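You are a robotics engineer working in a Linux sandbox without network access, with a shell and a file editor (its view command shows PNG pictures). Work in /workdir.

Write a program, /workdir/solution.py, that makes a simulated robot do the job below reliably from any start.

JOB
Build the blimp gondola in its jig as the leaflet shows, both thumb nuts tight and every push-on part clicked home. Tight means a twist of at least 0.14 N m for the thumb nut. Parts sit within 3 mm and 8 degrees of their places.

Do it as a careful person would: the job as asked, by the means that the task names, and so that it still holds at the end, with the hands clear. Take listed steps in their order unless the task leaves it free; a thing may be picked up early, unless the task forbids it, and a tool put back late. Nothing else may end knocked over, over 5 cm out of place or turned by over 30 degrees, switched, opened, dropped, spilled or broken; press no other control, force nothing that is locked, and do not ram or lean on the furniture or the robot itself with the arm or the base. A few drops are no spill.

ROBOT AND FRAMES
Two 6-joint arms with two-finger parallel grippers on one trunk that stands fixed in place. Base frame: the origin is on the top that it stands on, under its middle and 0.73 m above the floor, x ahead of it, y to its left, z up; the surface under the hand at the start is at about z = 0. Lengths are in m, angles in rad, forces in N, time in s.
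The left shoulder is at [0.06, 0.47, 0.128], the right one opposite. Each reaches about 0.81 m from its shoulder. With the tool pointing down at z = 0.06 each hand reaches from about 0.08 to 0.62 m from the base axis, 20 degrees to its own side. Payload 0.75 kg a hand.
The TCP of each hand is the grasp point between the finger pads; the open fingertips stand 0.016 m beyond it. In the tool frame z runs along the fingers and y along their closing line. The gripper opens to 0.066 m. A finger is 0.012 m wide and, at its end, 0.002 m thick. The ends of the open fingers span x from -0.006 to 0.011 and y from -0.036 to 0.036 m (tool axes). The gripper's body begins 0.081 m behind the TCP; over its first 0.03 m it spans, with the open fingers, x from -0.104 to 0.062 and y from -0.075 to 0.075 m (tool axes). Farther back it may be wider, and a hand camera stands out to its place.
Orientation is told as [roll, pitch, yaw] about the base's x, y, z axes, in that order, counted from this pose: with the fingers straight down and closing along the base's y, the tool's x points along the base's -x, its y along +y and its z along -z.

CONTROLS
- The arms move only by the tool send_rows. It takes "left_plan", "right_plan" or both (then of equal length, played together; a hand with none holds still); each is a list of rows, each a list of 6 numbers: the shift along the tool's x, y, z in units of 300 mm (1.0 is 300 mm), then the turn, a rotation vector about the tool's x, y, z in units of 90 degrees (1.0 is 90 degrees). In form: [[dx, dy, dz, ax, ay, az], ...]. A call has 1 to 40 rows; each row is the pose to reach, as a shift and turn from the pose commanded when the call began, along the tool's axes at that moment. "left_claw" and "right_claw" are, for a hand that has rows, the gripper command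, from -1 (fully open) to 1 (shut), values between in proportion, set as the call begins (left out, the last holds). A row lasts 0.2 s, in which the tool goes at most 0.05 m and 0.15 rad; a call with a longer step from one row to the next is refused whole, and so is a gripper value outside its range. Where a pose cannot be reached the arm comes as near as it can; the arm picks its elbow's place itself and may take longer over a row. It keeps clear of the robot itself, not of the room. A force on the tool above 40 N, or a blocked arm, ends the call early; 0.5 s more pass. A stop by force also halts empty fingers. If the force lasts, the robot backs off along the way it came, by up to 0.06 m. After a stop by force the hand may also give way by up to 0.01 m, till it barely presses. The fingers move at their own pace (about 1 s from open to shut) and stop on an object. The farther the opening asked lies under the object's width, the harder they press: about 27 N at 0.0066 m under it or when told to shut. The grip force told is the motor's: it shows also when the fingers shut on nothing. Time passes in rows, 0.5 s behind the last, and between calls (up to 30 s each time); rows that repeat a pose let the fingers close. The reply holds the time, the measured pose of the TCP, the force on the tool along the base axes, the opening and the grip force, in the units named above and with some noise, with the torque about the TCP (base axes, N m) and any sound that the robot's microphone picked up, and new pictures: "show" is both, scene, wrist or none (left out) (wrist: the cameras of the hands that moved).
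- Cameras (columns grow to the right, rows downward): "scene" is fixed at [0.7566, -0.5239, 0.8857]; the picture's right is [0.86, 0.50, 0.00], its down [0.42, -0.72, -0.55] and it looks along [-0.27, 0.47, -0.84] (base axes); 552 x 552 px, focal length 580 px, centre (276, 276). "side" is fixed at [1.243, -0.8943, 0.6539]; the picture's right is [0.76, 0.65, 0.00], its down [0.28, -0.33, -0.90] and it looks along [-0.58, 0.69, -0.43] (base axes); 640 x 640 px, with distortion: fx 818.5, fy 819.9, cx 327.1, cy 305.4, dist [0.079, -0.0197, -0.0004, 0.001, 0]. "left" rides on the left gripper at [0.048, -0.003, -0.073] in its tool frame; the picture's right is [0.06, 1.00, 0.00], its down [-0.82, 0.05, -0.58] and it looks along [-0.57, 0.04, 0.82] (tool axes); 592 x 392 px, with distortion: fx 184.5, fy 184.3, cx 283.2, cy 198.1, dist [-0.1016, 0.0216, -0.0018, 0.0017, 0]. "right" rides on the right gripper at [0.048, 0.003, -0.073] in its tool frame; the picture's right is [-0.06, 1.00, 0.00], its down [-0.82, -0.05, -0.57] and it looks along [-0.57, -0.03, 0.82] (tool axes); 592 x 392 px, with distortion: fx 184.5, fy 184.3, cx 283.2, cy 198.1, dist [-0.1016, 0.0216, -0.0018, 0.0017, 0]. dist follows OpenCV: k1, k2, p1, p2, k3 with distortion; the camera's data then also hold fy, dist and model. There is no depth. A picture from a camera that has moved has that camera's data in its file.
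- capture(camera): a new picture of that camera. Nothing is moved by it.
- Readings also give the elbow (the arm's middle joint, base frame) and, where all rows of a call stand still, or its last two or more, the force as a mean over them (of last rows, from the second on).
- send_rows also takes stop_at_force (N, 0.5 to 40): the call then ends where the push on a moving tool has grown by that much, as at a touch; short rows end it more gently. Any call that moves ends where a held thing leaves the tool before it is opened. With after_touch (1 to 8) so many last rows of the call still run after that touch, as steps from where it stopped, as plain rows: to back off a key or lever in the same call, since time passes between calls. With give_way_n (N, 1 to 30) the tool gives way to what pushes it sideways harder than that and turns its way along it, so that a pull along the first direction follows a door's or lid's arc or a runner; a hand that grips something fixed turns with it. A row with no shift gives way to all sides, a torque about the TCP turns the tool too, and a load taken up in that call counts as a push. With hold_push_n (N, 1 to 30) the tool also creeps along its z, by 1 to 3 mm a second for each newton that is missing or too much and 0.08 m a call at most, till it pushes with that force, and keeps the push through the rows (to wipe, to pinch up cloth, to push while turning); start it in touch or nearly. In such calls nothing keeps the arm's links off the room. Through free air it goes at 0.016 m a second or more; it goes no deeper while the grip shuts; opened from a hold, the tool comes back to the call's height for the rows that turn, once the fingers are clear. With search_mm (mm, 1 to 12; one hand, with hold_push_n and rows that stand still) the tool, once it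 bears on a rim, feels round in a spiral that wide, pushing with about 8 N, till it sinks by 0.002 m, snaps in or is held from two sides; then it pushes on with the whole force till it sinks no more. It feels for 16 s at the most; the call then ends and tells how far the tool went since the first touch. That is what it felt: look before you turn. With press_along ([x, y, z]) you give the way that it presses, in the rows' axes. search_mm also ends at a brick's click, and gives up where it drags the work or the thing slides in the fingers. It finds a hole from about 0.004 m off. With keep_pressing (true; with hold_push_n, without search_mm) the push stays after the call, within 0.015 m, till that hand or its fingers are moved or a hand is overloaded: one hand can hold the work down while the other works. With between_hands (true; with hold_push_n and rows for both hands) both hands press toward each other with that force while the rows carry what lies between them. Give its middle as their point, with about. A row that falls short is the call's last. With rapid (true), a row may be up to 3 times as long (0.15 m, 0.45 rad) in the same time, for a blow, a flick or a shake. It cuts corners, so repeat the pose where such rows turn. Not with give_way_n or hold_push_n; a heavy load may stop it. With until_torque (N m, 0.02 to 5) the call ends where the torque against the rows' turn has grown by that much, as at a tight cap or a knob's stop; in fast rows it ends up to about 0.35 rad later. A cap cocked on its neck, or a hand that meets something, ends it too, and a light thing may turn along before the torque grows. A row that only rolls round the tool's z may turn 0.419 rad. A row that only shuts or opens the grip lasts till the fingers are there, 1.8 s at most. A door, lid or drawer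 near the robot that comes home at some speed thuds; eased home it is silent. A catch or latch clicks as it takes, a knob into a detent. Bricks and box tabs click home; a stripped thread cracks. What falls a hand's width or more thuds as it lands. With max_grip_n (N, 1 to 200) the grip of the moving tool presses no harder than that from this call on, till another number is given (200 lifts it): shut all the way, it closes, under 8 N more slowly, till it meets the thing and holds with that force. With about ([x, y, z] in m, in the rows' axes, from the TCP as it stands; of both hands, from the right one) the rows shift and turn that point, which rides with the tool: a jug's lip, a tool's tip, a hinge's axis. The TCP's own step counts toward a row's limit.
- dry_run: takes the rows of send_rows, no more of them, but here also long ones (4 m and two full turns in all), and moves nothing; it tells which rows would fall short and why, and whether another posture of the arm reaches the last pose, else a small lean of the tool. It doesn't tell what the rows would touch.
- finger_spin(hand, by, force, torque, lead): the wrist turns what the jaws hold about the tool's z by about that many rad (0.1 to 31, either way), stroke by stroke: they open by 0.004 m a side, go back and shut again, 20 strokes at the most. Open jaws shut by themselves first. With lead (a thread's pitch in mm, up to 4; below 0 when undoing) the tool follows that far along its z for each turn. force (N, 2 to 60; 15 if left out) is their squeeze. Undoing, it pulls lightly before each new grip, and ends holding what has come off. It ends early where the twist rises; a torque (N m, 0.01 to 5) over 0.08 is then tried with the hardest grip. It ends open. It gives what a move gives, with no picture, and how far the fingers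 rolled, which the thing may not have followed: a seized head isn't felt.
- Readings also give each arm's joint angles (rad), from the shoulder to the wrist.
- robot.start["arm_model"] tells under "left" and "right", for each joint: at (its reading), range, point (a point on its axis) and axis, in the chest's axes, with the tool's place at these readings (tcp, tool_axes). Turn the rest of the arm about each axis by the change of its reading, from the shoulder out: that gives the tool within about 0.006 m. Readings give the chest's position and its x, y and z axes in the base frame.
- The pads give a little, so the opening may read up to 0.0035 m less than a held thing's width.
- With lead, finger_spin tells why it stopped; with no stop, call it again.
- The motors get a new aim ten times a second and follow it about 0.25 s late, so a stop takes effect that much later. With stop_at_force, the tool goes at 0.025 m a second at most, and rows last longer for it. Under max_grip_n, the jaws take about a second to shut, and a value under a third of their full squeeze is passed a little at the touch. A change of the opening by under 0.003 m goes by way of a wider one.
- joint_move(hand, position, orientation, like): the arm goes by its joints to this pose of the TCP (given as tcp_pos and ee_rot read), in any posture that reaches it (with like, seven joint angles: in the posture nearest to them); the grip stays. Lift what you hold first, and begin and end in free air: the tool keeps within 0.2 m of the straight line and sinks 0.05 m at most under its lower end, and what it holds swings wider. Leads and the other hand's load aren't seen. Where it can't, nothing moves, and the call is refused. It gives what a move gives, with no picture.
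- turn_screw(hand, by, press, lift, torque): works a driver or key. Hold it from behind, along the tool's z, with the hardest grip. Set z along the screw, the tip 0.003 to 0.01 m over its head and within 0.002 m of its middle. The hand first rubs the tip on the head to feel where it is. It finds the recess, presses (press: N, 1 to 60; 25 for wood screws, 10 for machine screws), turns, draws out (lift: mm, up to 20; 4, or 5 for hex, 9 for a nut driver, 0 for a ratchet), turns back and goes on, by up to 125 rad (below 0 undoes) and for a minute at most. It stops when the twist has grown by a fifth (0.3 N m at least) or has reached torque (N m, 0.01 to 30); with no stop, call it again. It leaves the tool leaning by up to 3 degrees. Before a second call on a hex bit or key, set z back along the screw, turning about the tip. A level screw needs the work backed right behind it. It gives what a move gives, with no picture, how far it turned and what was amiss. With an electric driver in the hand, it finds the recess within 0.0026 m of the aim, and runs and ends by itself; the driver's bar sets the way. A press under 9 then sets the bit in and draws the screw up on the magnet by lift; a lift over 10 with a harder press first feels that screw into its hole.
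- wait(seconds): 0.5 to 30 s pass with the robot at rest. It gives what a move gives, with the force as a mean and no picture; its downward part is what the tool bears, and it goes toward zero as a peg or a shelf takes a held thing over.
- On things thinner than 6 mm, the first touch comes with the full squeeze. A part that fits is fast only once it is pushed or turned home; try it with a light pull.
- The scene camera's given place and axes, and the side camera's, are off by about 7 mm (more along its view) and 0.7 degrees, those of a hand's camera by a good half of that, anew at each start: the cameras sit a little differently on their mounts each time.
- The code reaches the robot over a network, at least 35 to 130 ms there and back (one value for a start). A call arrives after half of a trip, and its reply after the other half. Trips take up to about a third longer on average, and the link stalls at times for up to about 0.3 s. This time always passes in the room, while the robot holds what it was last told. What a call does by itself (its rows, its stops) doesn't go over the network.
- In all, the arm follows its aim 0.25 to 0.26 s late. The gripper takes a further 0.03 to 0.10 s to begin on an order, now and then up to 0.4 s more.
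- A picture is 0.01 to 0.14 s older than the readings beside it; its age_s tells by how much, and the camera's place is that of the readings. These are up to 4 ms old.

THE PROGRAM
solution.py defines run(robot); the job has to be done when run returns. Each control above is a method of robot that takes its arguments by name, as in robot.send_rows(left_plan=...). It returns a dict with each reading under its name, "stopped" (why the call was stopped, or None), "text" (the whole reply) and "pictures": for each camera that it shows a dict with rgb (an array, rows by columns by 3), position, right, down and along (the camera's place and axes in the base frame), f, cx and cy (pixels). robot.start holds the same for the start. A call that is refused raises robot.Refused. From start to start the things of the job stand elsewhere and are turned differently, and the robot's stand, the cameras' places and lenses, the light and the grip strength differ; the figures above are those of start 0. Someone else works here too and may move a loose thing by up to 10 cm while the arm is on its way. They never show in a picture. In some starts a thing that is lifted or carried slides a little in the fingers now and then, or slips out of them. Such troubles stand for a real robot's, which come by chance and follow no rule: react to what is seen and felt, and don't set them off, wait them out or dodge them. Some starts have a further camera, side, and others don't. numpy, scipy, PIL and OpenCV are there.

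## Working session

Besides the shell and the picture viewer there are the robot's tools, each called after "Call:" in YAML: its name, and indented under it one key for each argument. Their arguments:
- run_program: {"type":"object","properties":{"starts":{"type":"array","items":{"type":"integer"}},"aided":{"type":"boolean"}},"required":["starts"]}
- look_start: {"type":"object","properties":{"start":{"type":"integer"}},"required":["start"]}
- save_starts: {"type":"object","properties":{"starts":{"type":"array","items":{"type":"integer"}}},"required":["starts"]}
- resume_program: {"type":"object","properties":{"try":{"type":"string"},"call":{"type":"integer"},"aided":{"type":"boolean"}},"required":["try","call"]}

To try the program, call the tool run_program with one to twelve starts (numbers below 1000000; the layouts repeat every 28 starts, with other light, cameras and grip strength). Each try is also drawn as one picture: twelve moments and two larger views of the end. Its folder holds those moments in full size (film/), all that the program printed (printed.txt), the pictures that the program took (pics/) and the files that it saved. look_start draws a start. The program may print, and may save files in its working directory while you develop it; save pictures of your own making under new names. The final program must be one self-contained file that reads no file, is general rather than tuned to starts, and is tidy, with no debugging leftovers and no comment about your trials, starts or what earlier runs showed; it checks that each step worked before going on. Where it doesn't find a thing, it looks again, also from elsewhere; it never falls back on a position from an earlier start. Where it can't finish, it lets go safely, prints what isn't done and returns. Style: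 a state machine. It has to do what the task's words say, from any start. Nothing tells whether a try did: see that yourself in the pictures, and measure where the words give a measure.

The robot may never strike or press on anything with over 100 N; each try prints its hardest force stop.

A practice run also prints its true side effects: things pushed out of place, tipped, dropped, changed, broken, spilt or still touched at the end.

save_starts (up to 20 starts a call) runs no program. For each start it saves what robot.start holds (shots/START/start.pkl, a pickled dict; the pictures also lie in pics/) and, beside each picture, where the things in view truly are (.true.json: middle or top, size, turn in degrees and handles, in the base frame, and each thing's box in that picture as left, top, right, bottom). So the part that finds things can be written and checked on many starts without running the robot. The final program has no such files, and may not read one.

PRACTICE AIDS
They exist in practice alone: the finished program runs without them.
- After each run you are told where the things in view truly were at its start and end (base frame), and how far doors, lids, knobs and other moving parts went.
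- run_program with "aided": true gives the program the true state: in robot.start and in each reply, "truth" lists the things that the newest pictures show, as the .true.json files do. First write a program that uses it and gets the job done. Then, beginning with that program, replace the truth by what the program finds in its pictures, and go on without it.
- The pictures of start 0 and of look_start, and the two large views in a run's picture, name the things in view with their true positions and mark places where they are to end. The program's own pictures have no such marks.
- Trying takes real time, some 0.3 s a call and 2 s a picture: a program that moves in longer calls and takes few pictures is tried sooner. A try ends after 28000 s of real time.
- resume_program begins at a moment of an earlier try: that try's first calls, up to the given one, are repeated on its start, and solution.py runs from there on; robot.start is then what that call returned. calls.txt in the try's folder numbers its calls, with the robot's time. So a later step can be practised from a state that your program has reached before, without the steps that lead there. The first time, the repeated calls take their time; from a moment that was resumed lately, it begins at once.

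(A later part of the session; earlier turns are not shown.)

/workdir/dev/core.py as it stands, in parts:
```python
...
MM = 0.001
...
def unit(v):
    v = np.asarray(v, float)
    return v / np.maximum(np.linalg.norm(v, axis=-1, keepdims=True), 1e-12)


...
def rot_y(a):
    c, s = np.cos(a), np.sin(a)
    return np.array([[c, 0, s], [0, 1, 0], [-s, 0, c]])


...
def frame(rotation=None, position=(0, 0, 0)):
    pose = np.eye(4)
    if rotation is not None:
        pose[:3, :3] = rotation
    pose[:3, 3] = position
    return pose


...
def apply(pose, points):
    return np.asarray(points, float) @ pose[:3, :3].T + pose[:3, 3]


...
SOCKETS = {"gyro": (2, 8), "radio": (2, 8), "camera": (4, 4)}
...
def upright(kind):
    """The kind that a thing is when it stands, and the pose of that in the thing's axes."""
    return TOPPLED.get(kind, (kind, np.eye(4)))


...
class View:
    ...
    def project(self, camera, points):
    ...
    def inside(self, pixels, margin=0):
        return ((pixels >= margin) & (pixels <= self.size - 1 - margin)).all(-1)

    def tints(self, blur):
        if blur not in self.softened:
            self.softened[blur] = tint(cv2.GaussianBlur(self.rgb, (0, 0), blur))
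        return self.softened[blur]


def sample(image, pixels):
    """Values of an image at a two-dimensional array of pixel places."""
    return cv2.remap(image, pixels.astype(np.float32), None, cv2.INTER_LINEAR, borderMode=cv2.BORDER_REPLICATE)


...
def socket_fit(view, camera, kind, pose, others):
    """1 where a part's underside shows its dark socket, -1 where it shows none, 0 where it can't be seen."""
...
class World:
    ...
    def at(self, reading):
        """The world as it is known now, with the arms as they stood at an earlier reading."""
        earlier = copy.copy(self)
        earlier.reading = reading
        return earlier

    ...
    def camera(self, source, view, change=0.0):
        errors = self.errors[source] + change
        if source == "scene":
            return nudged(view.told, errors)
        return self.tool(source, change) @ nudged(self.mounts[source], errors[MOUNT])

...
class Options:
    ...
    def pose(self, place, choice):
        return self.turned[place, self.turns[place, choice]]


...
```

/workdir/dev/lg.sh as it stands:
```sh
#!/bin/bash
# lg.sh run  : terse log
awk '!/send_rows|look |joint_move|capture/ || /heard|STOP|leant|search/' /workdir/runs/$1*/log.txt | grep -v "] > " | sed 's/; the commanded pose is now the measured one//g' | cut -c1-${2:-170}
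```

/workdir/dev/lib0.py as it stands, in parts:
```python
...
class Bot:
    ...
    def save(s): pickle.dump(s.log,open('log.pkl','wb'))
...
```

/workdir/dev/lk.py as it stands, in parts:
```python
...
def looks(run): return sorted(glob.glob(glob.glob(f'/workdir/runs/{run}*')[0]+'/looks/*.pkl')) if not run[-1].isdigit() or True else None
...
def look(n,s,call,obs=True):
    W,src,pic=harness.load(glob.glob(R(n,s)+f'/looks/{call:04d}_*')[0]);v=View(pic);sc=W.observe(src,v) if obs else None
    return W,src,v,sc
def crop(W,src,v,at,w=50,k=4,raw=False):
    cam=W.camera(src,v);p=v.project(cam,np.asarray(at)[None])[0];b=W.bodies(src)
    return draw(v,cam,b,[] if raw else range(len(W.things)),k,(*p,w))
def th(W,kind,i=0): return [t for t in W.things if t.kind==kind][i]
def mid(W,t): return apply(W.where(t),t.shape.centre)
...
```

```bash
cd /workdir; cat src/d_vision.py src/g_world.py
```

```text
def tint(rgb):
    """Brightness and two colour ratios on a log scale, so that differences don't depend on the light."""
    r, g, b = np.moveaxis(np.log(np.asarray(rgb, np.float32) + 12), -1, 0)
    return np.stack([(r + g + b) * (0.55 / 3), r - g, b - g], -1)


PALETTE = list(COLOURS)
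TINTS = tint([COLOURS[name] for name in PALETTE])
GLOSSY = [PALETTE.index(name) for name in ("board", "black")]


class View:
    """One picture with its lens; with glare, the tops of glossy things are taken to mirror the light."""

    def __init__(self, picture, glare=False):
        self.rgb, self.glare = np.asarray(picture["rgb"], np.float32), glare
        self.size = np.array(self.rgb.shape[1::-1])
        self.focal = np.array([picture["f"], picture.get("fy", picture["f"])], float)
        self.middle = np.array([picture["cx"], picture["cy"]], float) - 0.5
        self.dist = np.array(picture.get("dist", np.zeros(5)), float)
        u, _, vt = np.linalg.svd(np.array([picture["right"], picture["down"], picture["along"]], float).T)
        self.told = frame(u @ vt, picture["position"])
        self.softened, self.off_mat = {}, None

    def project(self, camera, points):
        local = (points - camera[:3, 3]) @ camera[:3, :3]
        depth = np.maximum(local[..., 2], 1e-4)
        x, y = local[..., 0] / depth, local[..., 1] / depth
        k1, k2, p1, p2, k3 = self.dist
        r2 = np.minimum(x * x + y * y, 9.0 if self.focal[0] < 300 else 1.0)
        gain = 1 + r2 * (k1 + r2 * (k2 + r2 * k3))
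        return np.stack([x * gain + 2 * p1 * x * y + p2 * (r2 + 2 * x * x),
                         y * gain + 2 * p2 * x * y + p1 * (r2 + 2 * y * y)], -1) * self.focal + self.middle

    def slopes(self, camera, points):
        """Pixels, and pixels per metre along each base axis."""
        pixels = self.project(camera, points[:, None] + np.vstack([np.zeros(3), np.eye(3) * 1e-5]))
        return pixels[:, 0], (pixels[:, 1:] - pixels[:, :1]) / 1e-5

    def rays(self, camera, pixels):
        lens = np.array([[self.focal[0], 0, self.middle[0]], [0, self.focal[1], self.middle[1]], [0, 0, 1]])
        plain = cv2.undistortPointsIter(np.asarray(pixels, float).reshape(-1, 1, 2), lens, self.dist,
                                        None, None, (3, 40, 1e-6)).reshape(-1, 2)
        return unit(np.c_[plain, np.ones(len(plain))] @ camera[:3, :3].T)

    def inside(self, pixels, margin=0):
        return ((pixels >= margin) & (pixels <= self.size - 1 - margin)).all(-1)

    def tints(self, blur):
        if blur not in self.softened:
            self.softened[blur] = tint(cv2.GaussianBlur(self.rgb, (0, 0), blur))
        return self.softened[blur]


def sample(image, pixels):
    """Values of an image at a two-dimensional array of pixel places."""
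    return cv2.remap(image, pixels.astype(np.float32), None, cv2.INTER_LINEAR, borderMode=cv2.BORDER_REPLICATE)


def cast(bodies, eye, rays):
    """Distance, normal, colour and body of what each ray meets first; the table is body -1."""
    depth = np.where(rays[:, 2] < -1e-3, -eye[2] / np.minimum(rays[:, 2], -1e-3), 9.0)
    normal = np.tile(UP, (len(rays), 1))
    colour, owner = np.zeros(len(rays), int), np.full(len(rays), -1)

    def toward(centre, radius, directions):
        along = directions @ centre
        return np.flatnonzero((centre @ centre - along * along < radius * radius) & (along > -radius))

    for index, (shape, pose) in enumerate(bodies):
        near = toward(apply(pose, shape.centre) - eye, shape.radius, rays)
        if not len(near):
            continue
        origin, local = (eye - pose[:3, 3]) @ pose[:3, :3], rays[near] @ pose[:3, :3]
        for solid in shape.solids:
            some = toward(solid.centre - origin, solid.radius, local)
            if len(some):
                reach, facing = solid.hit(origin, local[some])
                first = reach < depth[near[some]]
                rows = near[some[first]]
                depth[rows], normal[rows] = reach[first], facing[first] @ pose[:3, :3].T
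                colour[rows], owner[rows] = PALETTE.index(solid.colour), index
    return depth, normal, colour, owner


class Edges:
    """Points on the edges that some of the bodies should show in a view, with the contrast to expect."""

    def __init__(self, view, camera, bodies, wanted, spacing=4.0, gap=1.2):
        eye = camera[:3, 3]
        rows = [np.zeros((0, 14))]
        for index in wanted:
            shape, pose = bodies[index]
            some = shape.outline((eye - pose[:3, 3]) @ pose[:3, :3])
            rows.append(np.c_[np.full(len(some), index), some, shape.points[some], apply(pose, shape.points[some]),
                              shape.tangents[some] @ pose[:3, :3].T, shape.outward[some] @ pose[:3, :3].T])
        rows = np.vstack(rows)
        rows = rows[view.inside(view.project(camera, rows[:, 5:8]), 5)]
        pixels, slopes = view.slopes(camera, rows[:, 5:8])
        along = unit(np.einsum("nij,ni->nj", slopes, rows[:, 8:11]))
        across = np.c_[-along[:, 1], along[:, 0]]
        sight = rows[:, 5:8] - eye
        aside = unit(np.cross(rows[:, 8:11], sight))
        aside *= (gap / (np.einsum("nij,ni,nj->n", slopes, aside, across) + 1e-9))[:, None]
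        cell = np.c_[np.floor(pixels / spacing), np.floor(np.arctan2(*along.T) % np.pi / 0.8), rows[:, 0],
                     np.floor(np.linalg.norm(sight, axis=1) / 0.02)]
        keep = np.unique(cell @ [1, 1e3, 1e6, 1e7, 1e9], return_index=True)[1]
        depth = cast(bodies, eye, unit(sight[keep]))[0]
        keep = keep[depth > np.linalg.norm(sight[keep], axis=1) - 0.0007]
        both = cast(bodies, eye, unit(np.vstack([sight[keep] - aside[keep], sight[keep] + aside[keep]])))
        depth, normal, colour, owner = (values.reshape(2, len(keep), *values.shape[1:]) for values in both)
        colour[view.glare & np.isin(colour, GLOSSY) & (normal[..., 2] > 0.9)] = PALETTE.index("glare")
        step = np.abs(np.einsum("ni,ni->n", normal[0], unit(sight[keep] + aside[keep]) * depth[1][:, None]
                                - unit(sight[keep] - aside[keep]) * depth[0][:, None]))
        real = (colour[0] != colour[1]) | ((normal[0] * normal[1]).sum(1) < 0.85) | (step > 0.002)
        real &= (owner == rows[keep, 0]).any(0) & (colour != PALETTE.index("unknown")).all(0)
        keep = keep[real]
        self.body, self.number = rows[keep, 0].astype(int), rows[keep, 1].astype(int)
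        self.local, self.pixels, self.across = rows[keep, 2:5], pixels[keep], across[keep]
        self.swell = (unit(aside[keep]) * rows[keep, 11:]).sum(1)
        self.colours = colour[:, real].T
        self.contrast = TINTS[self.colours[:, 1]] - TINTS[self.colours[:, 0]]
        self.clear = np.where((self.colours == PALETTE.index("steel")).any(1), np.linalg.norm(self.contrast[:, 1:], axis=1) > 0.7,
                              np.linalg.norm(self.contrast, axis=1) > 0.2)

    def __len__(self):
        return len(self.body)

    def places(self, poses):
        """The points in the base frame, given the pose of each body."""
        poses = np.asarray(poses)[self.body]
        return np.einsum("nij,nj->ni", poses[:, :3, :3], self.local) + poses[:, :3, 3]


def likeness(change, contrast):
    """1 where a change of tint is the expected one, 0 where there is none, below 0 where it is reversed."""
    return 2 * (change * contrast).sum(-1) / ((change ** 2).sum(-1) + (contrast ** 2).sum(-1) + 1e-6)


def agreement(view, edges, pixels, blur, rows):
    """How well the picture shows the expected contrast at each of several sets of pixel places."""
    image, reach = view.tints(blur), edges.across[rows] * (0.8 + blur)
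    return likeness(sample(image, pixels + reach) - sample(image, pixels - reach), edges.contrast[rows])


def find_edges(view, edges, pixels, reach, rows=slice(None)):
    """Offset across each edge at which the picture shows it, and how surely (0 to 1)."""
    steps = np.arange(-reach - 2, reach + 2.01, 0.5)
    across = edges.across[rows, None]
    line, along = pixels[:, None] + steps[:, None] * across, across[..., ::-1] * [1, -1]
    profile = sum(sample(view.rgb, line + k * along) for k in (-1.0, 0.0, 1.0)) / 3
    tints = tint(profile)
    change = tints[:, 8:] - tints[:, :-8]
    size = (change ** 2).sum(-1)
    quality = np.where(edges.clear[rows, None], np.maximum(likeness(change, edges.contrast[rows, None]), 0),
                       0.5 * size / (size + 0.01))
    rise = unit(profile[:, 8:] - profile[:, :-8])
    rate = profile[:, 3:] - profile[:, :-3]
    rate = (rate[:, 1:] + rate[:, :-1]) / 2
    before, at, after = (np.einsum("nsc,nsc->ns", rate[:, k:k + rise.shape[1]], rise) for k in (1, 2, 3))
    offsets = steps[4:-4] + 0.25 * np.clip((before - after) / np.minimum(before - 2 * at + after, -1e-9), -1, 1)
    crisp = np.linalg.norm(profile[:, 6:-2] - profile[:, 2:-6], axis=-1)
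    quality = quality * ((at >= before) & (at > after)) * crisp ** 2 / (crisp ** 2 + 64)
    best = (quality * np.exp(-0.7 * (offsets / reach) ** 2)).argmax(1)
    each = np.arange(len(best))
    return offsets[each, best], quality[each, best]
OFFSETS, FLEX, BASE, WANDER, MOUNT = slice(0, 6), slice(6, 9), slice(9, 15), slice(15, 21), slice(21, 27)
ARM_DOUBT = np.r_[0.012, 0.015, 0.015, 0.035, 0.035, 0.04, 0.01, 0.015, 0.03, [0.004] * 3, 0.005, 0.005, 0.003,
                  [0.0015] * 3, [0.0004] * 3, [0.005] * 3, [0.003] * 3]
SCENE_DOUBT = np.r_[[0.012] * 3, [0.01] * 3]
# What one picture may show amiss: a small twist of a thing, and an outline that is swollen by part of a pixel.
MODEL_DOUBT = np.r_[[0.001] * 3, [0.00012] * 3, 0.4]
# How well a picture shows a thing's plainest edges (0 to 1), how many of all its edge points it bears out, and of how many.
Fit = collections.namedtuple("Fit", "score support count")


def base_shift(hand, errors):
    return nudged(frame(None, SHOULDERS[hand]), errors[BASE]) @ frame(None, -SHOULDERS[hand])


def corrected(hand, joints, read, errors):
    """Where a tool truly is that reads like this."""
    elbow, wrist, tool = links(hand, joints)
    out = np.array([np.cos(joints[0]), np.sin(joints[0]), 0])
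    levers = np.array([wrist - SHOULDERS[hand], wrist - elbow, tool[:3, 3] - wrist]) @ out
    bent = joints + errors[OFFSETS]
    bent[[1, 2, 4]] += errors[FLEX] * levers
    return nudged(base_shift(hand, errors) @ forward(hand, bent) @ inverse(tool) @ read, errors[WANDER])


def carried(offset):
    """Turns a twist about one point into the same motion about a point this far from it."""
    matrix = np.eye(6)
    matrix[3:, :3] = np.cross(offset, np.eye(3))
    return matrix


def settle(view, edges, rows, places, rates, camera, pivot, doubt, twist):
    """Lets a guessed twist of one thing settle on the edges near by: its merit, the twist, and what the edges tell."""
    prior = np.linalg.inv(doubt)
    for reach in (3.0, 2.0):
        start = twist
        pixels = view.project(camera, places + np.cross(start[:3], places - pivot) + start[3:])
        offsets, quality = find_edges(view, edges, pixels, reach, rows)
        for scale in (reach / 2, 0.7):
            weights = quality / (1 + ((offsets - rates @ (twist - start)) / scale) ** 2) ** 2
            weighted = rates.T * weights * min(1.0, 60 / len(rows))
            twist = np.linalg.solve(prior + weighted @ rates, weighted @ (offsets + rates @ start))
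    return weights.mean() - 0.004 * twist @ prior @ twist, twist, weighted @ rates


def fit_of(things, fits):
    """The fit of some things taken together."""
    rows = np.array([fits[thing] for thing in things if thing in fits] or [Fit(0.0, 0.0, 0)])
    return Fit(np.average(rows[:, 0], weights=rows[:, 2] + 1), *rows[:, 1:].sum(0))


class Thing:
    """A thing on the table, in the gondola or in a hand; in a hand its pose counts from the tool."""

    def __init__(self, kind, pose=None):
        self.become(kind)
        self.pose, self.hand = pose, None

    def become(self, kind):
        self.kind, self.shape = kind, SHAPES[kind]


class World:
    """A Kalman filter over the errors of arms and cameras and the poses of all things, fed by edges in pictures."""

    def __init__(self, start):
        self.reading = start
        self.errors = {"left": np.zeros(27), "right": np.zeros(27), "scene": np.zeros(6)}
        self.slots = {"left": slice(0, 27), "right": slice(27, 54), "scene": slice(54, 60)}
        self.covariance = np.diag(np.r_[ARM_DOUBT, ARM_DOUBT, SCENE_DOUBT] ** 2)
        self.things, self.leaflet = [], None
        self.mounts = {hand: inverse(tool_in(start, hand)) @ View(start["pictures"][hand]).told for hand in HANDS}

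    def note(self, reply):
        """Takes in new readings; the small error that no model explains is forgotten as an arm moves on."""
        for hand in HANDS:
            kept = np.exp(-np.linalg.norm(joints_in(reply, hand) - joints_in(self.reading, hand)))
            rows = np.arange(len(self.covariance))[self.slots[hand]][WANDER]
            self.errors[hand][WANDER] *= kept
            self.covariance[rows] *= kept
            self.covariance[:, rows] *= kept
            self.covariance[rows, rows] += (1 - kept ** 2) * ARM_DOUBT[WANDER] ** 2
        self.reading = reply

    def put(self, thing, pose, doubt, hand=None, link=np.zeros((6, 0))):
        """Gives a thing a new pose; the link tells how it moves with the other entries of the filter."""
        if thing not in self.slots:
            self.slots[thing] = slice(len(self.covariance), len(self.covariance) + 6)
            self.covariance = np.pad(self.covariance, (0, 6))
        if thing not in self.things:
            self.things.append(thing)
        slot, link = self.slots[thing], np.pad(link, ((0, 0), (0, len(self.covariance) - link.shape[1])))
        shared = link @ self.covariance
        self.covariance[slot], self.covariance[:, slot] = shared, shared.T
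        self.covariance[slot, slot] = shared @ link.T + doubt
        thing.pose, thing.hand = pose, hand

    def put_on(self, thing, pose, doubt, base):
        link = np.zeros((6, len(self.covariance)))
        link[:, self.slots[base]] = carried(pose[:3, 3] - base.pose[:3, 3])
        self.put(thing, pose, doubt, link=link)

    def forget(self, thing):
        slot = self.slots.pop(thing)
        self.things.remove(thing)
        self.covariance = np.delete(np.delete(self.covariance, slot, 0), slot, 1)
        self.slots = {key: rows if rows.start < slot.start else slice(rows.start - 6, rows.stop - 6)
                      for key, rows in self.slots.items()}

    def at(self, reading):
        """The world as it is known now, with the arms as they stood at an earlier reading."""
        earlier = copy.copy(self)
        earlier.reading = reading
        return earlier

    def spot(self, thing, pose, source, view):
        """Puts a thing on the table where a camera saw it, so that it shares that camera's error."""
        camera, of_camera = self.sensitivity(source, lambda change: self.camera(source, view, change))
        sight, turns = pose[:3, 3] - camera[:3, 3], period(thing.kind) > 0
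        level = np.diag([0.0, 0, turns, 1, 1, 1])
        level[3:, 5] -= sight / sight[2]
        self.put(thing, pose, flat_doubt(0.003, 0.06 * turns), link=level @ carried(sight) @ of_camera)

    def loosen(self, things, doubt):
        """Allows for these things having moved as one, about the origin of the first or the pads that hold it."""
        link = np.zeros((len(self.covariance), 6))
        for thing in things:
            link[self.slots[thing]] = carried(thing.pose[:3, 3] - (PAD if thing.hand else things[0].pose[:3, 3]))
        self.covariance += link @ doubt @ link.T

    def belief(self):
        return copy.deepcopy(self.errors), self.covariance.copy(), [thing.pose for thing in self.things]

    def believe(self, belief):
        self.errors, self.covariance = copy.deepcopy(belief[0]), belief[1].copy()
        for thing, pose in zip(self.things, belief[2]):
            thing.pose = pose

    def tool(self, hand, change=0.0):
        return corrected(hand, joints_in(self.reading, hand), tool_in(self.reading, hand), self.errors[hand] + change)

    def camera(self, source, view, change=0.0):
        errors = self.errors[source] + change
        if source == "scene":
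            return nudged(view.told, errors)
        return self.tool(source, change) @ nudged(self.mounts[source], errors[MOUNT])

    def where(self, thing):
        return thing.pose if thing.hand is None else self.tool(thing.hand) @ thing.pose

    def joints_for(self, hand, poses):
        """The joint readings at which the tool truly has these poses."""
        return solve(hand, inverse(base_shift(hand, self.errors[hand])) @ poses) - self.errors[hand][OFFSETS]

    def tool_at(self, hand, joints):
        return base_shift(hand, self.errors[hand]) @ forward(hand, joints + self.errors[hand][OFFSETS])

    def link_balls(self, hand, joints):
        """Where the balls that fill an arm's links truly are at many joint readings."""
        return apply(base_shift(hand, self.errors[hand]), arm_points(hand, joints + self.errors[hand][OFFSETS]))

    def screens(self, source):
        """What else hides things from a camera: the leaflet and a hand's own fingers."""
        bodies = [] if self.leaflet is None else [(SHAPES["leaflet"], self.leaflet)]
        if source in HANDS:
            tool, half = self.tool(source), self.reading[source + "_grip_width"] / 2
            bodies += [(shape, tool @ frame(None, (0, side * half, 0))) for shape, side in zip(FINGERS, SIDES)]
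        return bodies

    def bodies(self, source, without=None):
        return [(thing.shape, self.where(thing)) for thing in self.things if thing is not without] + self.screens(source)

    def sensitivity(self, source, pose_at):
        """How a pose turns and shifts with each entry of the filter."""
        matrix, steps = np.zeros((6, len(self.covariance))), np.eye(len(self.errors[source])) * 1e-5
        pose = pose_at(0.0)
        matrix[:, self.slots[source]] = np.transpose([twist_between(pose, pose_at(step)) for step in steps]) / 1e-5
        return pose, matrix

    def relations(self, source, view):
        """For each thing, how it seems to move before the camera with each entry of the filter."""
        camera, of_camera = self.sensitivity(source, lambda change: self.camera(source, view, change))
        matrices = []
        for thing in self.things:
            origin = self.where(thing)[:3, 3]
            matrix = -carried(origin - camera[:3, 3]) @ of_camera
            if thing.hand is None:
                matrix[:, self.slots[thing]] += np.eye(6)
            else:
                tool, of_tool = self.sensitivity(thing.hand, lambda change: self.tool(thing.hand, change))
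                matrix += carried(origin - tool[:3, 3]) @ of_tool
                matrix[:, self.slots[thing]] += np.kron(np.eye(2), tool[:3, :3])
            matrices.append(matrix)
        return matrices

    def advance(self, change):
        for source in self.errors:
            self.errors[source] += change[self.slots[source]]
        for thing in self.things:
            thing.pose = nudged(thing.pose, change[self.slots[thing]])

    def edges(self, source, view):
        """The expected edges, their places, and how far each moves across itself with a twist of its thing."""
        camera, bodies = self.camera(source, view), self.bodies(source)
        edges = Edges(view, camera, bodies, range(len(self.things)), spacing=3.0 if source == "scene" else 4.0)
        poses = np.array([pose for _, pose in bodies])
        points = edges.places(poses)
        across = np.einsum("nij,nj->ni", view.slopes(camera, points)[1], edges.across)
        return edges, points, np.c_[np.cross(points - poses[edges.body, :3, 3], across), across]

    def align(self, source, view, relations):
        """Searches widely for each thing whose place in the picture is unsure, the largest first."""
        camera, (edges, points, rates) = self.camera(source, view), self.edges(source, view)
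        change, covariance = np.zeros(len(self.covariance)), self.covariance
        counts = np.bincount(edges.body[edges.clear], minlength=len(self.things))
        for index in np.argsort(-counts)[:np.count_nonzero(counts >= 8)]:
            rows, relation = np.flatnonzero(edges.body == index), relations[index]
            rows = rows[::1 + len(rows) // 400]
            doubt, pose = relation @ covariance @ relation.T, self.where(self.things[index])
            wobble = np.sqrt(np.einsum("ni,ij,nj->", rates[rows], doubt, rates[rows]) / len(rows))
            if wobble > 0.7:
                moved, clear = nudged(pose, relation @ change), edges.clear[rows]
                places, pivot = apply(moved @ inverse(pose), points[rows]), moved[:3, 3]
                guesses = [np.zeros(6)] + [best_twist(view, edges, rows[clear], places[clear], camera, pivot, wide * doubt, 500)[0]
                                           for wide in (1.0, 4.0)]
                guesses += list(RANDOM.multivariate_normal(np.zeros(6), doubt, 30 * bool(self.things[index].hand and wobble > 3)))
                score, twist, information = max((settle(view, edges, rows, places, rates[rows], camera, pivot, doubt, guess)
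                                                 for guess in guesses), key=lambda fit: fit[0])
                if score > 0.15:
                    gain = covariance @ relation.T @ np.linalg.inv(np.eye(6) + information @ doubt)
                    change = change + gain @ (information + np.linalg.inv(doubt)) @ twist
                    covariance = covariance - gain @ information @ relation @ covariance
        return change

    def observe(self, source, view, suspects=()):
        """Takes in a picture, and tries whether a suspect group of things has moved further than expected."""
        before = self.belief()
        fits = self.correct(source, view)
        for things, doubt in suspects:
            score, support, count = fit_of(things, fits)
            if count and (things[0].hand or score < 0.33):
                plain = self.belief()
                self.believe(before)
                self.loosen(things, doubt)
                loose, other = self.belief(), self.correct(source, view)
                if fit_of(things, other).support - support > 0.55 * np.sqrt(count) + 0.035 * count:
                    trace("moved more", things[0].kind, np.array(fit_of(things, fits)), np.array(fit_of(things, other)))
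                    before, fits = loose, other
                else:
                    self.believe(plain)
        return fits

    def correct(self, source, view):
        """Corrects everything by one picture and tells how well each thing in it agrees with its expected edges."""
        relations = self.relations(source, view)
        total = self.align(source, view, relations)
        self.advance(total)
        unity, fits = np.eye(len(total)), {}
        for reach in (3.0, 2.0):
            edges, _, rates = self.edges(source, view)
            if not len(edges):
                return {}
            offsets, quality = find_edges(view, edges, edges.pixels, reach)
            groups = {index: np.flatnonzero(edges.body == index) for index in np.unique(edges.body)}
            step, swells, slopes = np.zeros(len(total)), np.zeros(len(self.things)), np.c_[rates, edges.swell]
            for scale in (reach / 2, reach / 3, 0.6):
                information, pull, fits = np.zeros_like(unity), np.zeros(len(total)), {}
                for index, rows in groups.items():
                    thing, relation, clear = self.things[index], relations[index], edges.clear[rows]
                    rest = offsets[rows] - rates[rows] @ (relation @ step)
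                    weights = quality[rows] / (1 + ((rest - swells[index] * edges.swell[rows]) / scale) ** 2) ** 2
                    fits[thing] = Fit(weights[clear].mean() if clear.sum() >= 8 else 2 * weights.mean(), weights.sum(), len(rows))
                    if fits[thing].score > 0.15:
                        weighted = slopes[rows].T * weights / 0.5 ** 2
                        weighted = np.linalg.solve(np.eye(7) + weighted @ slopes[rows] * MODEL_DOUBT ** 2, weighted)
                        swells[index] = MODEL_DOUBT[6] ** 2 * weighted[6] @ rest
                        information += relation.T @ (weighted[:6] @ rates[rows]) @ relation
                        pull += relation.T @ (weighted[:6] @ offsets[rows])
                system = unity + self.covariance @ information
                step = np.linalg.solve(system, self.covariance @ pull - total)
            self.advance(step)
            total += step
        covariance = np.linalg.solve(system, self.covariance)
        self.covariance = (covariance + covariance.T) / 2
        return fits
```

```bash
cd /workdir/dev; export OMP_NUM_THREADS=1 OPENBLAS_NUM_THREADS=1; cat sv.py; cat > u1.py <<'E'
from lk import *
rows=[]
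for n,s,calls,after in ((39,3,(64,65,66),67),(39,3,(114,115,116),117),(39,3,(130,131,132),133),(39,3,(145,146,147),149),(39,3,(161,162,163),164)):
    W2=look(n,s,after,False)[0];t=[t for t in W2.things if 'gyro' in t.kind][0];at=mid(W2,t);ims=[]
    for c in calls+(after,after+1):
        W,src,v,_=look(n,s,c);cam=W.camera(src,v)
        im=crop(W,src,v,at,w=24,k=4,raw=True)
        kind,lie=upright(t.kind);p=t.pose@lie;sight=p[:3,3]-cam[:3,3]
        cv2.putText(im,'%d f%.2f s%.1f'%(c,unit(sight)@p[:3,2],socket_fit(v,cam,t.kind,t.pose,[])),(2,12),0,.45,(255,255,255))
        px=(v.project(cam,p[None,:3,3])[0]-v.project(cam,at[None])[0]+24)*4;cv2.circle(im,tuple(int(a) for a in px),2,(255,255,0),-1)
        ims.append(im)
    rows.append(np.hstack(ims))
cv2.imwrite('v/a.png',np.vstack(rows)[...,::-1])
E
python3 u1.py
```

```text
from core import *
import pickle
np.set_printoptions(precision=2,suppress=True,linewidth=200)
def draw(view,cam,bodies,wanted=None,k=2,box=None,spacing=3):
    e=Edges(view,cam,bodies,range(len(bodies)) if wanted is None else wanted,spacing)
    im=view.rgb.astype(np.uint8);o=np.zeros(2)
    if box is not None:
        x,y,w=[int(v) for v in box];im=cv2.copyMakeBorder(im,400,400,400,400,0)[y-w+400:y+w+400,x-w+400:x+w+400];o=np.array([x-w,y-w])
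    im=cv2.resize(im,None,fx=k,fy=k,interpolation=cv2.INTER_CUBIC)
    for p,c in zip(e.pixels,e.clear):
        cv2.circle(im,tuple(int(v) for v in np.round(((p-o+.5)*k-.5)*8)),8,(255,0,255) if c else (0,255,255),-1,cv2.LINE_AA,3)
    return im
def save(fn,T,cols):
    T=list(T)
    while len(T)%cols: T.append(T[0]*0)
    cv2.imwrite(fn,np.vstack([np.hstack(T[i:i+cols]) for i in range(0,len(T),cols)])[...,::-1])
def rows6(view,cam,X,across,pivot):
    px,sl=view.slopes(cam,X);a=np.einsum('nij,nj->ni',sl,across);return px,np.c_[np.cross(X-pivot,a),a]
rng=np.random.default_rng(0)
def coarse(view,cam,bodies,wanted,sig):
    sig=np.array(sig,float);piv=cam[:3,3]+cam[:3,2]*0.085
    for blur,n in((4,1500),(2.5,500),(1.5,300)):
        e=Edges(view,cam,bodies,wanted,5,1.5);r=np.flatnonzero(e.clear)
        if len(r)<10: return cam
        X=e.places([b[1] for b in bodies])[r];px,sl=view.slopes(cam,X);piv=cam[:3,3]+cam[:3,2]*0.085
        J=np.concatenate([np.cross((X-piv)[:,:,None],sl,axis=1),sl],1)
        m=np.zeros(6);C=np.diag(sig**2)
        for it in range(3):
            x=rng.multivariate_normal(m,C,n//(1+it));x[0]=m
            s=agreement(view,e,px-np.einsum('kj,nji->kni',x,J),blur,r).mean(1)
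            el=x[np.argsort(-s)[:15]];m=el[:6].mean(0);C=np.cov(el.T)*1.2+np.diag((sig*.1)**2)
        cam=frame(None,piv+m[3:])@frame(turn(m[:3]))@frame(None,-piv)@cam;sig=sig*.4
    return cam
def fine(view,cam,bodies,wanted,reaches=(4,2.5,2)):
    for reach in reaches:
        e=Edges(view,cam,bodies,wanted);X=e.places([b[1] for b in bodies])
        px,G=rows6(view,cam,X,e.across,cam[:3,3]);off,q=find_edges(view,e,px,reach);x=np.zeros(6);G=-G
        for sc in(reach/2,reach/3,.6,.5):
            r=off-G@x;w=q/(1+(r/sc)**2)**2
            H=(G.T*w)@G+np.diag([1/.05**2]*3+[1/.005**2]*3);x=np.linalg.solve(H,(G.T*w)@off)
        cam=nudged(cam,x)
    return cam,w.sum()/len(w),len(w),np.sqrt(np.diag(np.linalg.inv(H)))
def survey():
    L=pickle.load(open('/workdir/runs/006_start2/log.pkl','rb'))
    return [dict(i=i,tag=tag,h=list(r['pictures'])[0],pic=list(r['pictures'].values())[0],r={k:v for k,v in r.items() if k!='pictures'}) for i,(tag,cmd,r) in enumerate(L) if r['pictures']]
def findobj(views,shape,pose,others,sig=(.008,.008,3.),spin=True):
    """grid search of one upright object in several calibrated views"""
    best=[]
    for yaw in (yaw_of(pose)+np.arange(0,2*np.pi,np.pi/18) if spin else [yaw_of(pose)]):
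        P=flat(*pose[:2,3],yaw,pose[2,3]);g=np.arange(-sig[0],sig[0]+1e-4,.0012);D=np.array([(a,b,0) for a in g for b in g]);s=0
        for v,cam in views:
            e=Edges(v,cam,[(shape,P)]+others,[0]);r=np.flatnonzero(e.clear)
            if len(r)<5: continue
            px,sl=v.slopes(cam,e.places([P])[r]);s=s+agreement(v,e,px+np.einsum('kj,nji->kni',D,sl),1.2,r).mean(1)
        best.append((s.max()/len(views),shifted(P,D[s.argmax()])))
    return max(best,key=lambda t:t[0])
def toolpose(r,h): return frame(Rotation.from_euler('xyz',r[h+'_ee_rot']).as_matrix()@TOOL_DOWN,r[h+'_tcp_pos'])
def fingers(d,cam,v,off=(0,0,0)):
    h=d['h']
    if h=='scene': return []
    T=cam@inverse(v.told)@toolpose(d['r'],h);w=d['r'][h+'_grip_width']/2
    return [(F,T@frame(None,np.array([0,s*w,0])+off)) for F,s in zip(FINGERS,SIDES)]
```

View /workdir/dev/v/a.png

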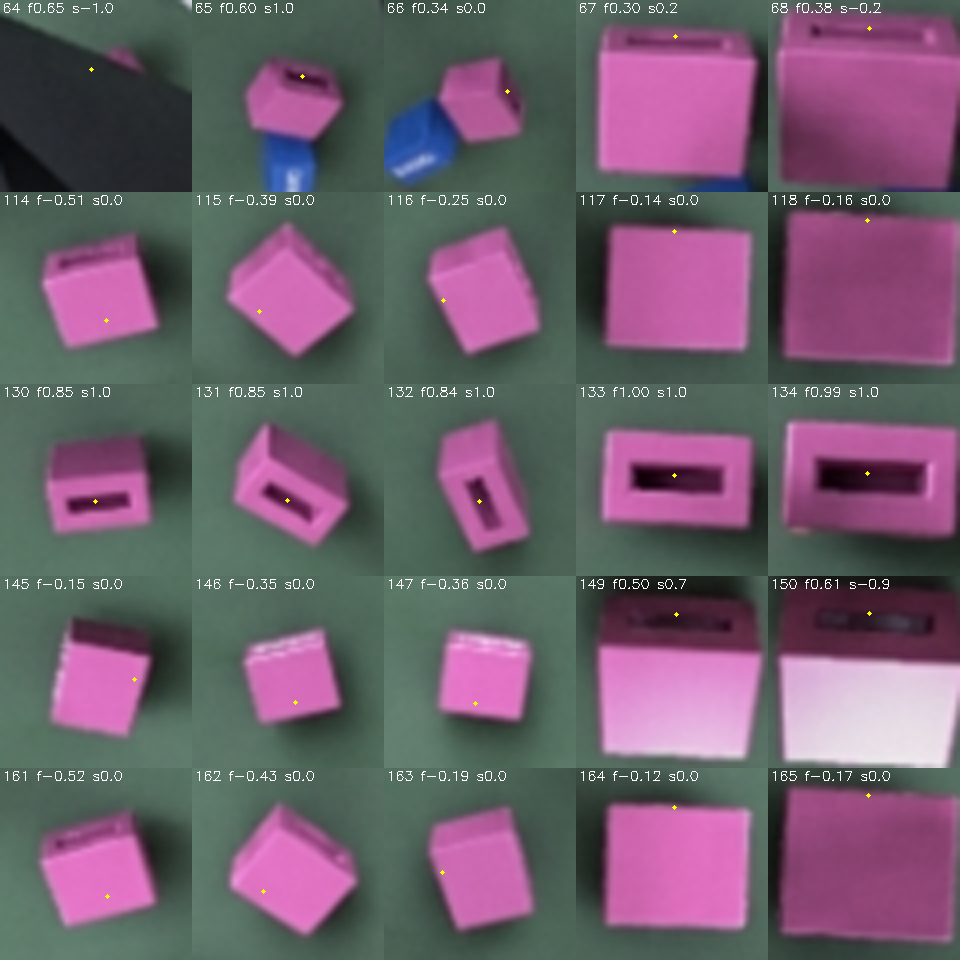

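```bash
cd /workdir/dev; export OMP_NUM_THREADS=1 OPENBLAS_NUM_THREADS=1; cat > u2.py <<'E'
from lk import *
def stat(view,camera,kind,pose):
    sight=pose[:3,3]-camera[:3,3];f=unit(sight)@pose[:3,2]
    if f<.2: return None
    ring = np.array([(x, y, 0) for x in (-1, 0, 1) for y in (-1, 0, 1) if x or y]);half = np.r_[SOCKETS[kind], 0] * MM
    inner, outer = sample(view.tints(0.5), view.project(camera, apply(pose, [ring * half / 2, ring * (half + 0.0022)])))[..., 0]
    old=np.quantile(outer, 0.2) - inner.mean()
    g=np.array([[(x,y,0) for x in np.linspace(-1,1,9)] for y in np.linspace(-.7,.7,5)])*(half+[.0022,0,0])
    L=sample(view.tints(0.5), view.project(camera, apply(pose,g)))[...,0].mean(0)
    dip=max(min(L[:k].max(),L[k+1:].max())-L[k] for k in range(1,8))
    return 'f%.2f old%.2f dip%.2f'%(f,old,dip)
for n,s,calls,after,ok in ((39,3,(65,66),67,1),(39,3,(81,82,83),84,-1),(39,3,(97,98,99),100,-1),(39,3,(114,115,116),117,0),(39,3,(130,131,132),133,1),(39,3,(145,146,147),149,1),(39,3,(161,162,163),164,0)):
    W2=look(n,s,after)[0];t=[t for t in W2.things if 'gyro' in t.kind][0];kind,lie=upright(t.kind)
    for c in calls+(after,after+1):
        W,src,v,_=look(n,s,c);cam=W.camera(src,v);p=t.pose@lie
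        print(c,ok,'as believed',stat(v,cam,kind,p),'| flipped',stat(v,cam,kind,p@frame(rot_y(np.pi),(0,0,.022))))
E
python3 u2.py; ./lg.sh 039_start4 220 | grep -v "arch\|grip miss" | sed -n '/TEST DROP red pod/,/TEST END red/p'
```

```text
65 1 as believed f0.59 old0.22 dip0.26 | flipped None
66 1 as believed f0.34 old0.06 dip0.02 | flipped None
67 1 as believed f0.30 old0.07 dip0.09 | flipped None
68 1 as believed f0.38 old0.05 dip0.07 | flipped None
81 -1 as believed None | flipped f0.36 old-0.01 dip0.03
82 -1 as believed None | flipped f0.43 old0.06 dip0.06
83 -1 as believed None | flipped None
84 -1 as believed None | flipped f0.29 old-0.01 dip0.04
85 -1 as believed None | flipped f0.35 old0.03 dip0.08
97 -1 as believed None | flipped f0.46 old-0.08 dip-0.01
98 -1 as believed None | flipped f0.33 old-0.02 dip0.01
99 -1 as believed None | flipped None
100 -1 as believed f0.30 old-0.02 dip0.02 | flipped None
101 -1 as believed f0.36 old0.02 dip0.08 | flipped None
114 0 as believed None | flipped f0.43 old0.03 dip0.05
115 0 as believed None | flipped f0.30 old-0.05 dip0.00
116 0 as believed None | flipped None
117 0 as believed None | flipped None
118 0 as believed None | flipped None
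130 1 as believed f0.85 old0.46 dip0.50 | flipped None
131 1 as believed f0.85 old0.42 dip0.45 | flipped None
132 1 as believed f0.84 old0.37 dip0.40 | flipped None
133 1 as believed f1.00 old0.71 dip0.74 | flipped None
134 1 as believed f0.99 old0.65 dip0.65 | flipped None
145 1 as believed None | flipped None
146 1 as believed None | flipped f0.26 old-0.09 dip-0.00
147 1 as believed None | flipped f0.27 old-0.11 dip-0.00
149 1 as believed f0.50 old0.11 dip0.11 | flipped None
150 1 as believed f0.61 old0.01 dip0.03 | flipped None
161 0 as believed None | flipped f0.43 old-0.02 dip0.04
162 0 as believed None | flipped f0.34 old0.00 dip0.02
163 0 as believed None | flipped None
164 0 as believed None | flipped None
165 0 as believed None | flipped None
[59 215s] === TEST DROP red pod
[64 228s] offers red pod on its side 0.73, red pod on its side 0.72, red pod 0.41,
[69 246s] offers red pod on its side 0.42, red pod on its side 0.41, red pod 0.31,
[71 258s] offers red pod on its side 0.74, red pod 0.42,
[90 343s] offers red pod on its side 0.74, red pod on its side 0.73, red pod on its side 0.73, red pod on its side 0.45, red pod 0.40, red pod 0.39,
[102 391s] offers red pod on its side 0.79, red pod on its side 0.79, red pod 0.45, red pod 0.38,
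[106 409s] === TEST END red pod setbacks 3 [] ['red pod']
```

```bash
cd /workdir/dev; export OMP_NUM_THREADS=1 OPENBLAS_NUM_THREADS=1; cat > u2.py <<'E'
from lk import *
def stat(view,camera,kind,pose):
    sight=pose[:3,3]-camera[:3,3];f=unit(sight)@pose[:3,2]
    if f<.2: return None
    ring = np.array([(x, y, 0) for x in (-1, 0, 1) for y in (-1, 0, 1) if x or y]);half = np.r_[SOCKETS[kind], 0] * MM
    inner, outer = np.log(sample(view.rgb, view.project(camera, apply(pose, [ring * half / 2, ring * (half + 0.0022)]))).min(-1)+12)
    return 'f%.2f pale %.2f'%(f,inner.mean()-np.median(outer))
for n,s,calls,after,ok in ((39,3,(65,66),67,1),(39,3,(81,82,83),84,-1),(39,3,(97,98,99),100,-1),(39,3,(114,115,116),117,0),(39,3,(130,131,132),133,1),(39,3,(145,146,147),149,1),(39,3,(161,162,163),164,0)):
    W2=look(n,s,after)[0];t=[t for t in W2.things if 'gyro' in t.kind][0];kind,lie=upright(t.kind)
    for c in calls:
        W,src,v,_=look(n,s,c);cam=W.camera(src,v);p=t.pose@lie
        print(c,ok,'as believed',stat(v,cam,kind,p),'| flipped',stat(v,cam,kind,p@frame(rot_y(np.pi),(0,0,.022))))
for s in (3,4,7,21):
  W2=look(39,s,int(looks('039_start%d'%s)[14].split('/')[-1][:4]))[0]
  for f in looks('039_start%d'%s)[1:13]:
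    W,src,v,sc=look(39,s,int(f.split('/')[-1][:4]));cam=W.camera(src,v)
    for k in ('gyro','radio'):
        t=th(W2,k)
        if v.inside(v.project(cam,t.pose[None,:3,3]),10)[0] and np.linalg.norm(t.pose[:3,3]-cam[:3,3])<.3: print(s,k,'top',stat(v,cam,k,t.pose@frame(rot_y(np.pi),(0,0,.022))),end='; ')
  print()
E
python3 u2.py; cat > u3.py <<'E'
from lk import *
ims=[]
for s,calls,at in ((4,(62,63,64,100,101,102),(.377,.195,.01)),(3,(206,207,208,209,210,232),(.527,.558,.01))):
  for c in calls:
    try: W,src,v,_=look(39,s,c)
    except IndexError: ims.append(ims[0]*0);continue
    ims.append(crop(W,src,v,at,w=55,k=3))
save('v/a.png',ims,3)
W=look(39,4,64)[0];print([(t.kind,(t.pose[:2,3]*1e3).round()) for t in W.things])
E
python3 u3.py
```

```text
65 1 as believed f0.59 pale -0.69 | flipped None
66 1 as believed f0.34 pale -0.25 | flipped None
81 -1 as believed None | flipped f0.36 pale -0.10
82 -1 as believed None | flipped f0.43 pale -0.22
83 -1 as believed None | flipped None
97 -1 as believed None | flipped f0.46 pale 0.14
98 -1 as believed None | flipped f0.33 pale 0.12
99 -1 as believed None | flipped None
114 0 as believed None | flipped f0.43 pale -0.16
115 0 as believed None | flipped f0.30 pale -0.03
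116 0 as believed None | flipped None
130 1 as believed f0.85 pale -1.07 | flipped None
131 1 as believed f0.85 pale -0.97 | flipped None
132 1 as believed f0.84 pale -0.81 | flipped None
145 1 as believed None | flipped None
146 1 as believed None | flipped f0.26 pale 0.12
147 1 as believed None | flipped f0.27 pale 0.15
161 0 as believed None | flipped f0.43 pale -0.09
162 0 as believed None | flipped f0.34 pale -0.12
163 0 as believed None | flipped None
3 radio top f0.86 pale 0.19; 3 radio top f0.70 pale -0.05; 3 radio top f0.79 pale 0.03; 3 gyro top f0.91 pale 0.07; 3 radio top f0.97 pale -0.25; 
4 gyro top f0.92 pale 0.05; 4 gyro top f1.00 pale 0.26; 4 radio top f0.95 pale -0.22; 4 radio top f1.00 pale -0.27; 
7 gyro top f0.90 pale 0.46; 7 radio top f0.67 pale 0.79; 7 gyro top f0.95 pale 0.34; 7 gyro top f0.87 pale 0.37; 7 radio top f0.83 pale 0.97; 
21 gyro top f0.78 pale 0.32; 21 gyro top f0.84 pale 0.45; 21 gyro top f0.76 pale 0.50; 21 radio top f0.91 pale 0.62; 
[('jig', array([490.,  66.])), ('slug', array([ 433., -109.])), ('slug', array([ 385., -359.])), ('spacer', array([429., -27.])), ('spacer', array([ 501., -123.])), ('nut', array([462., -70.])), ('nut', array([ 703., -178.])), ('green pod', array([588., 226.])), ('duct', array([544., 457.])), ('duct', array([440., 435.])), ('boom', array([669., 165.])), ('stand', array([510., 251.])), ('board', array([ 559., -335.])), ('hull', array([ 274., -250.])), ('battery', array([ 547., -195.])), ('gyro', array([464., 181.])), ('black propeller', array([683., 422.])), ('orange propeller', array([386., 159.])), ('fin', array([511., 251.])), ('camera', array([645., 317.])), ('radio', array([319., 377.]))]
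```

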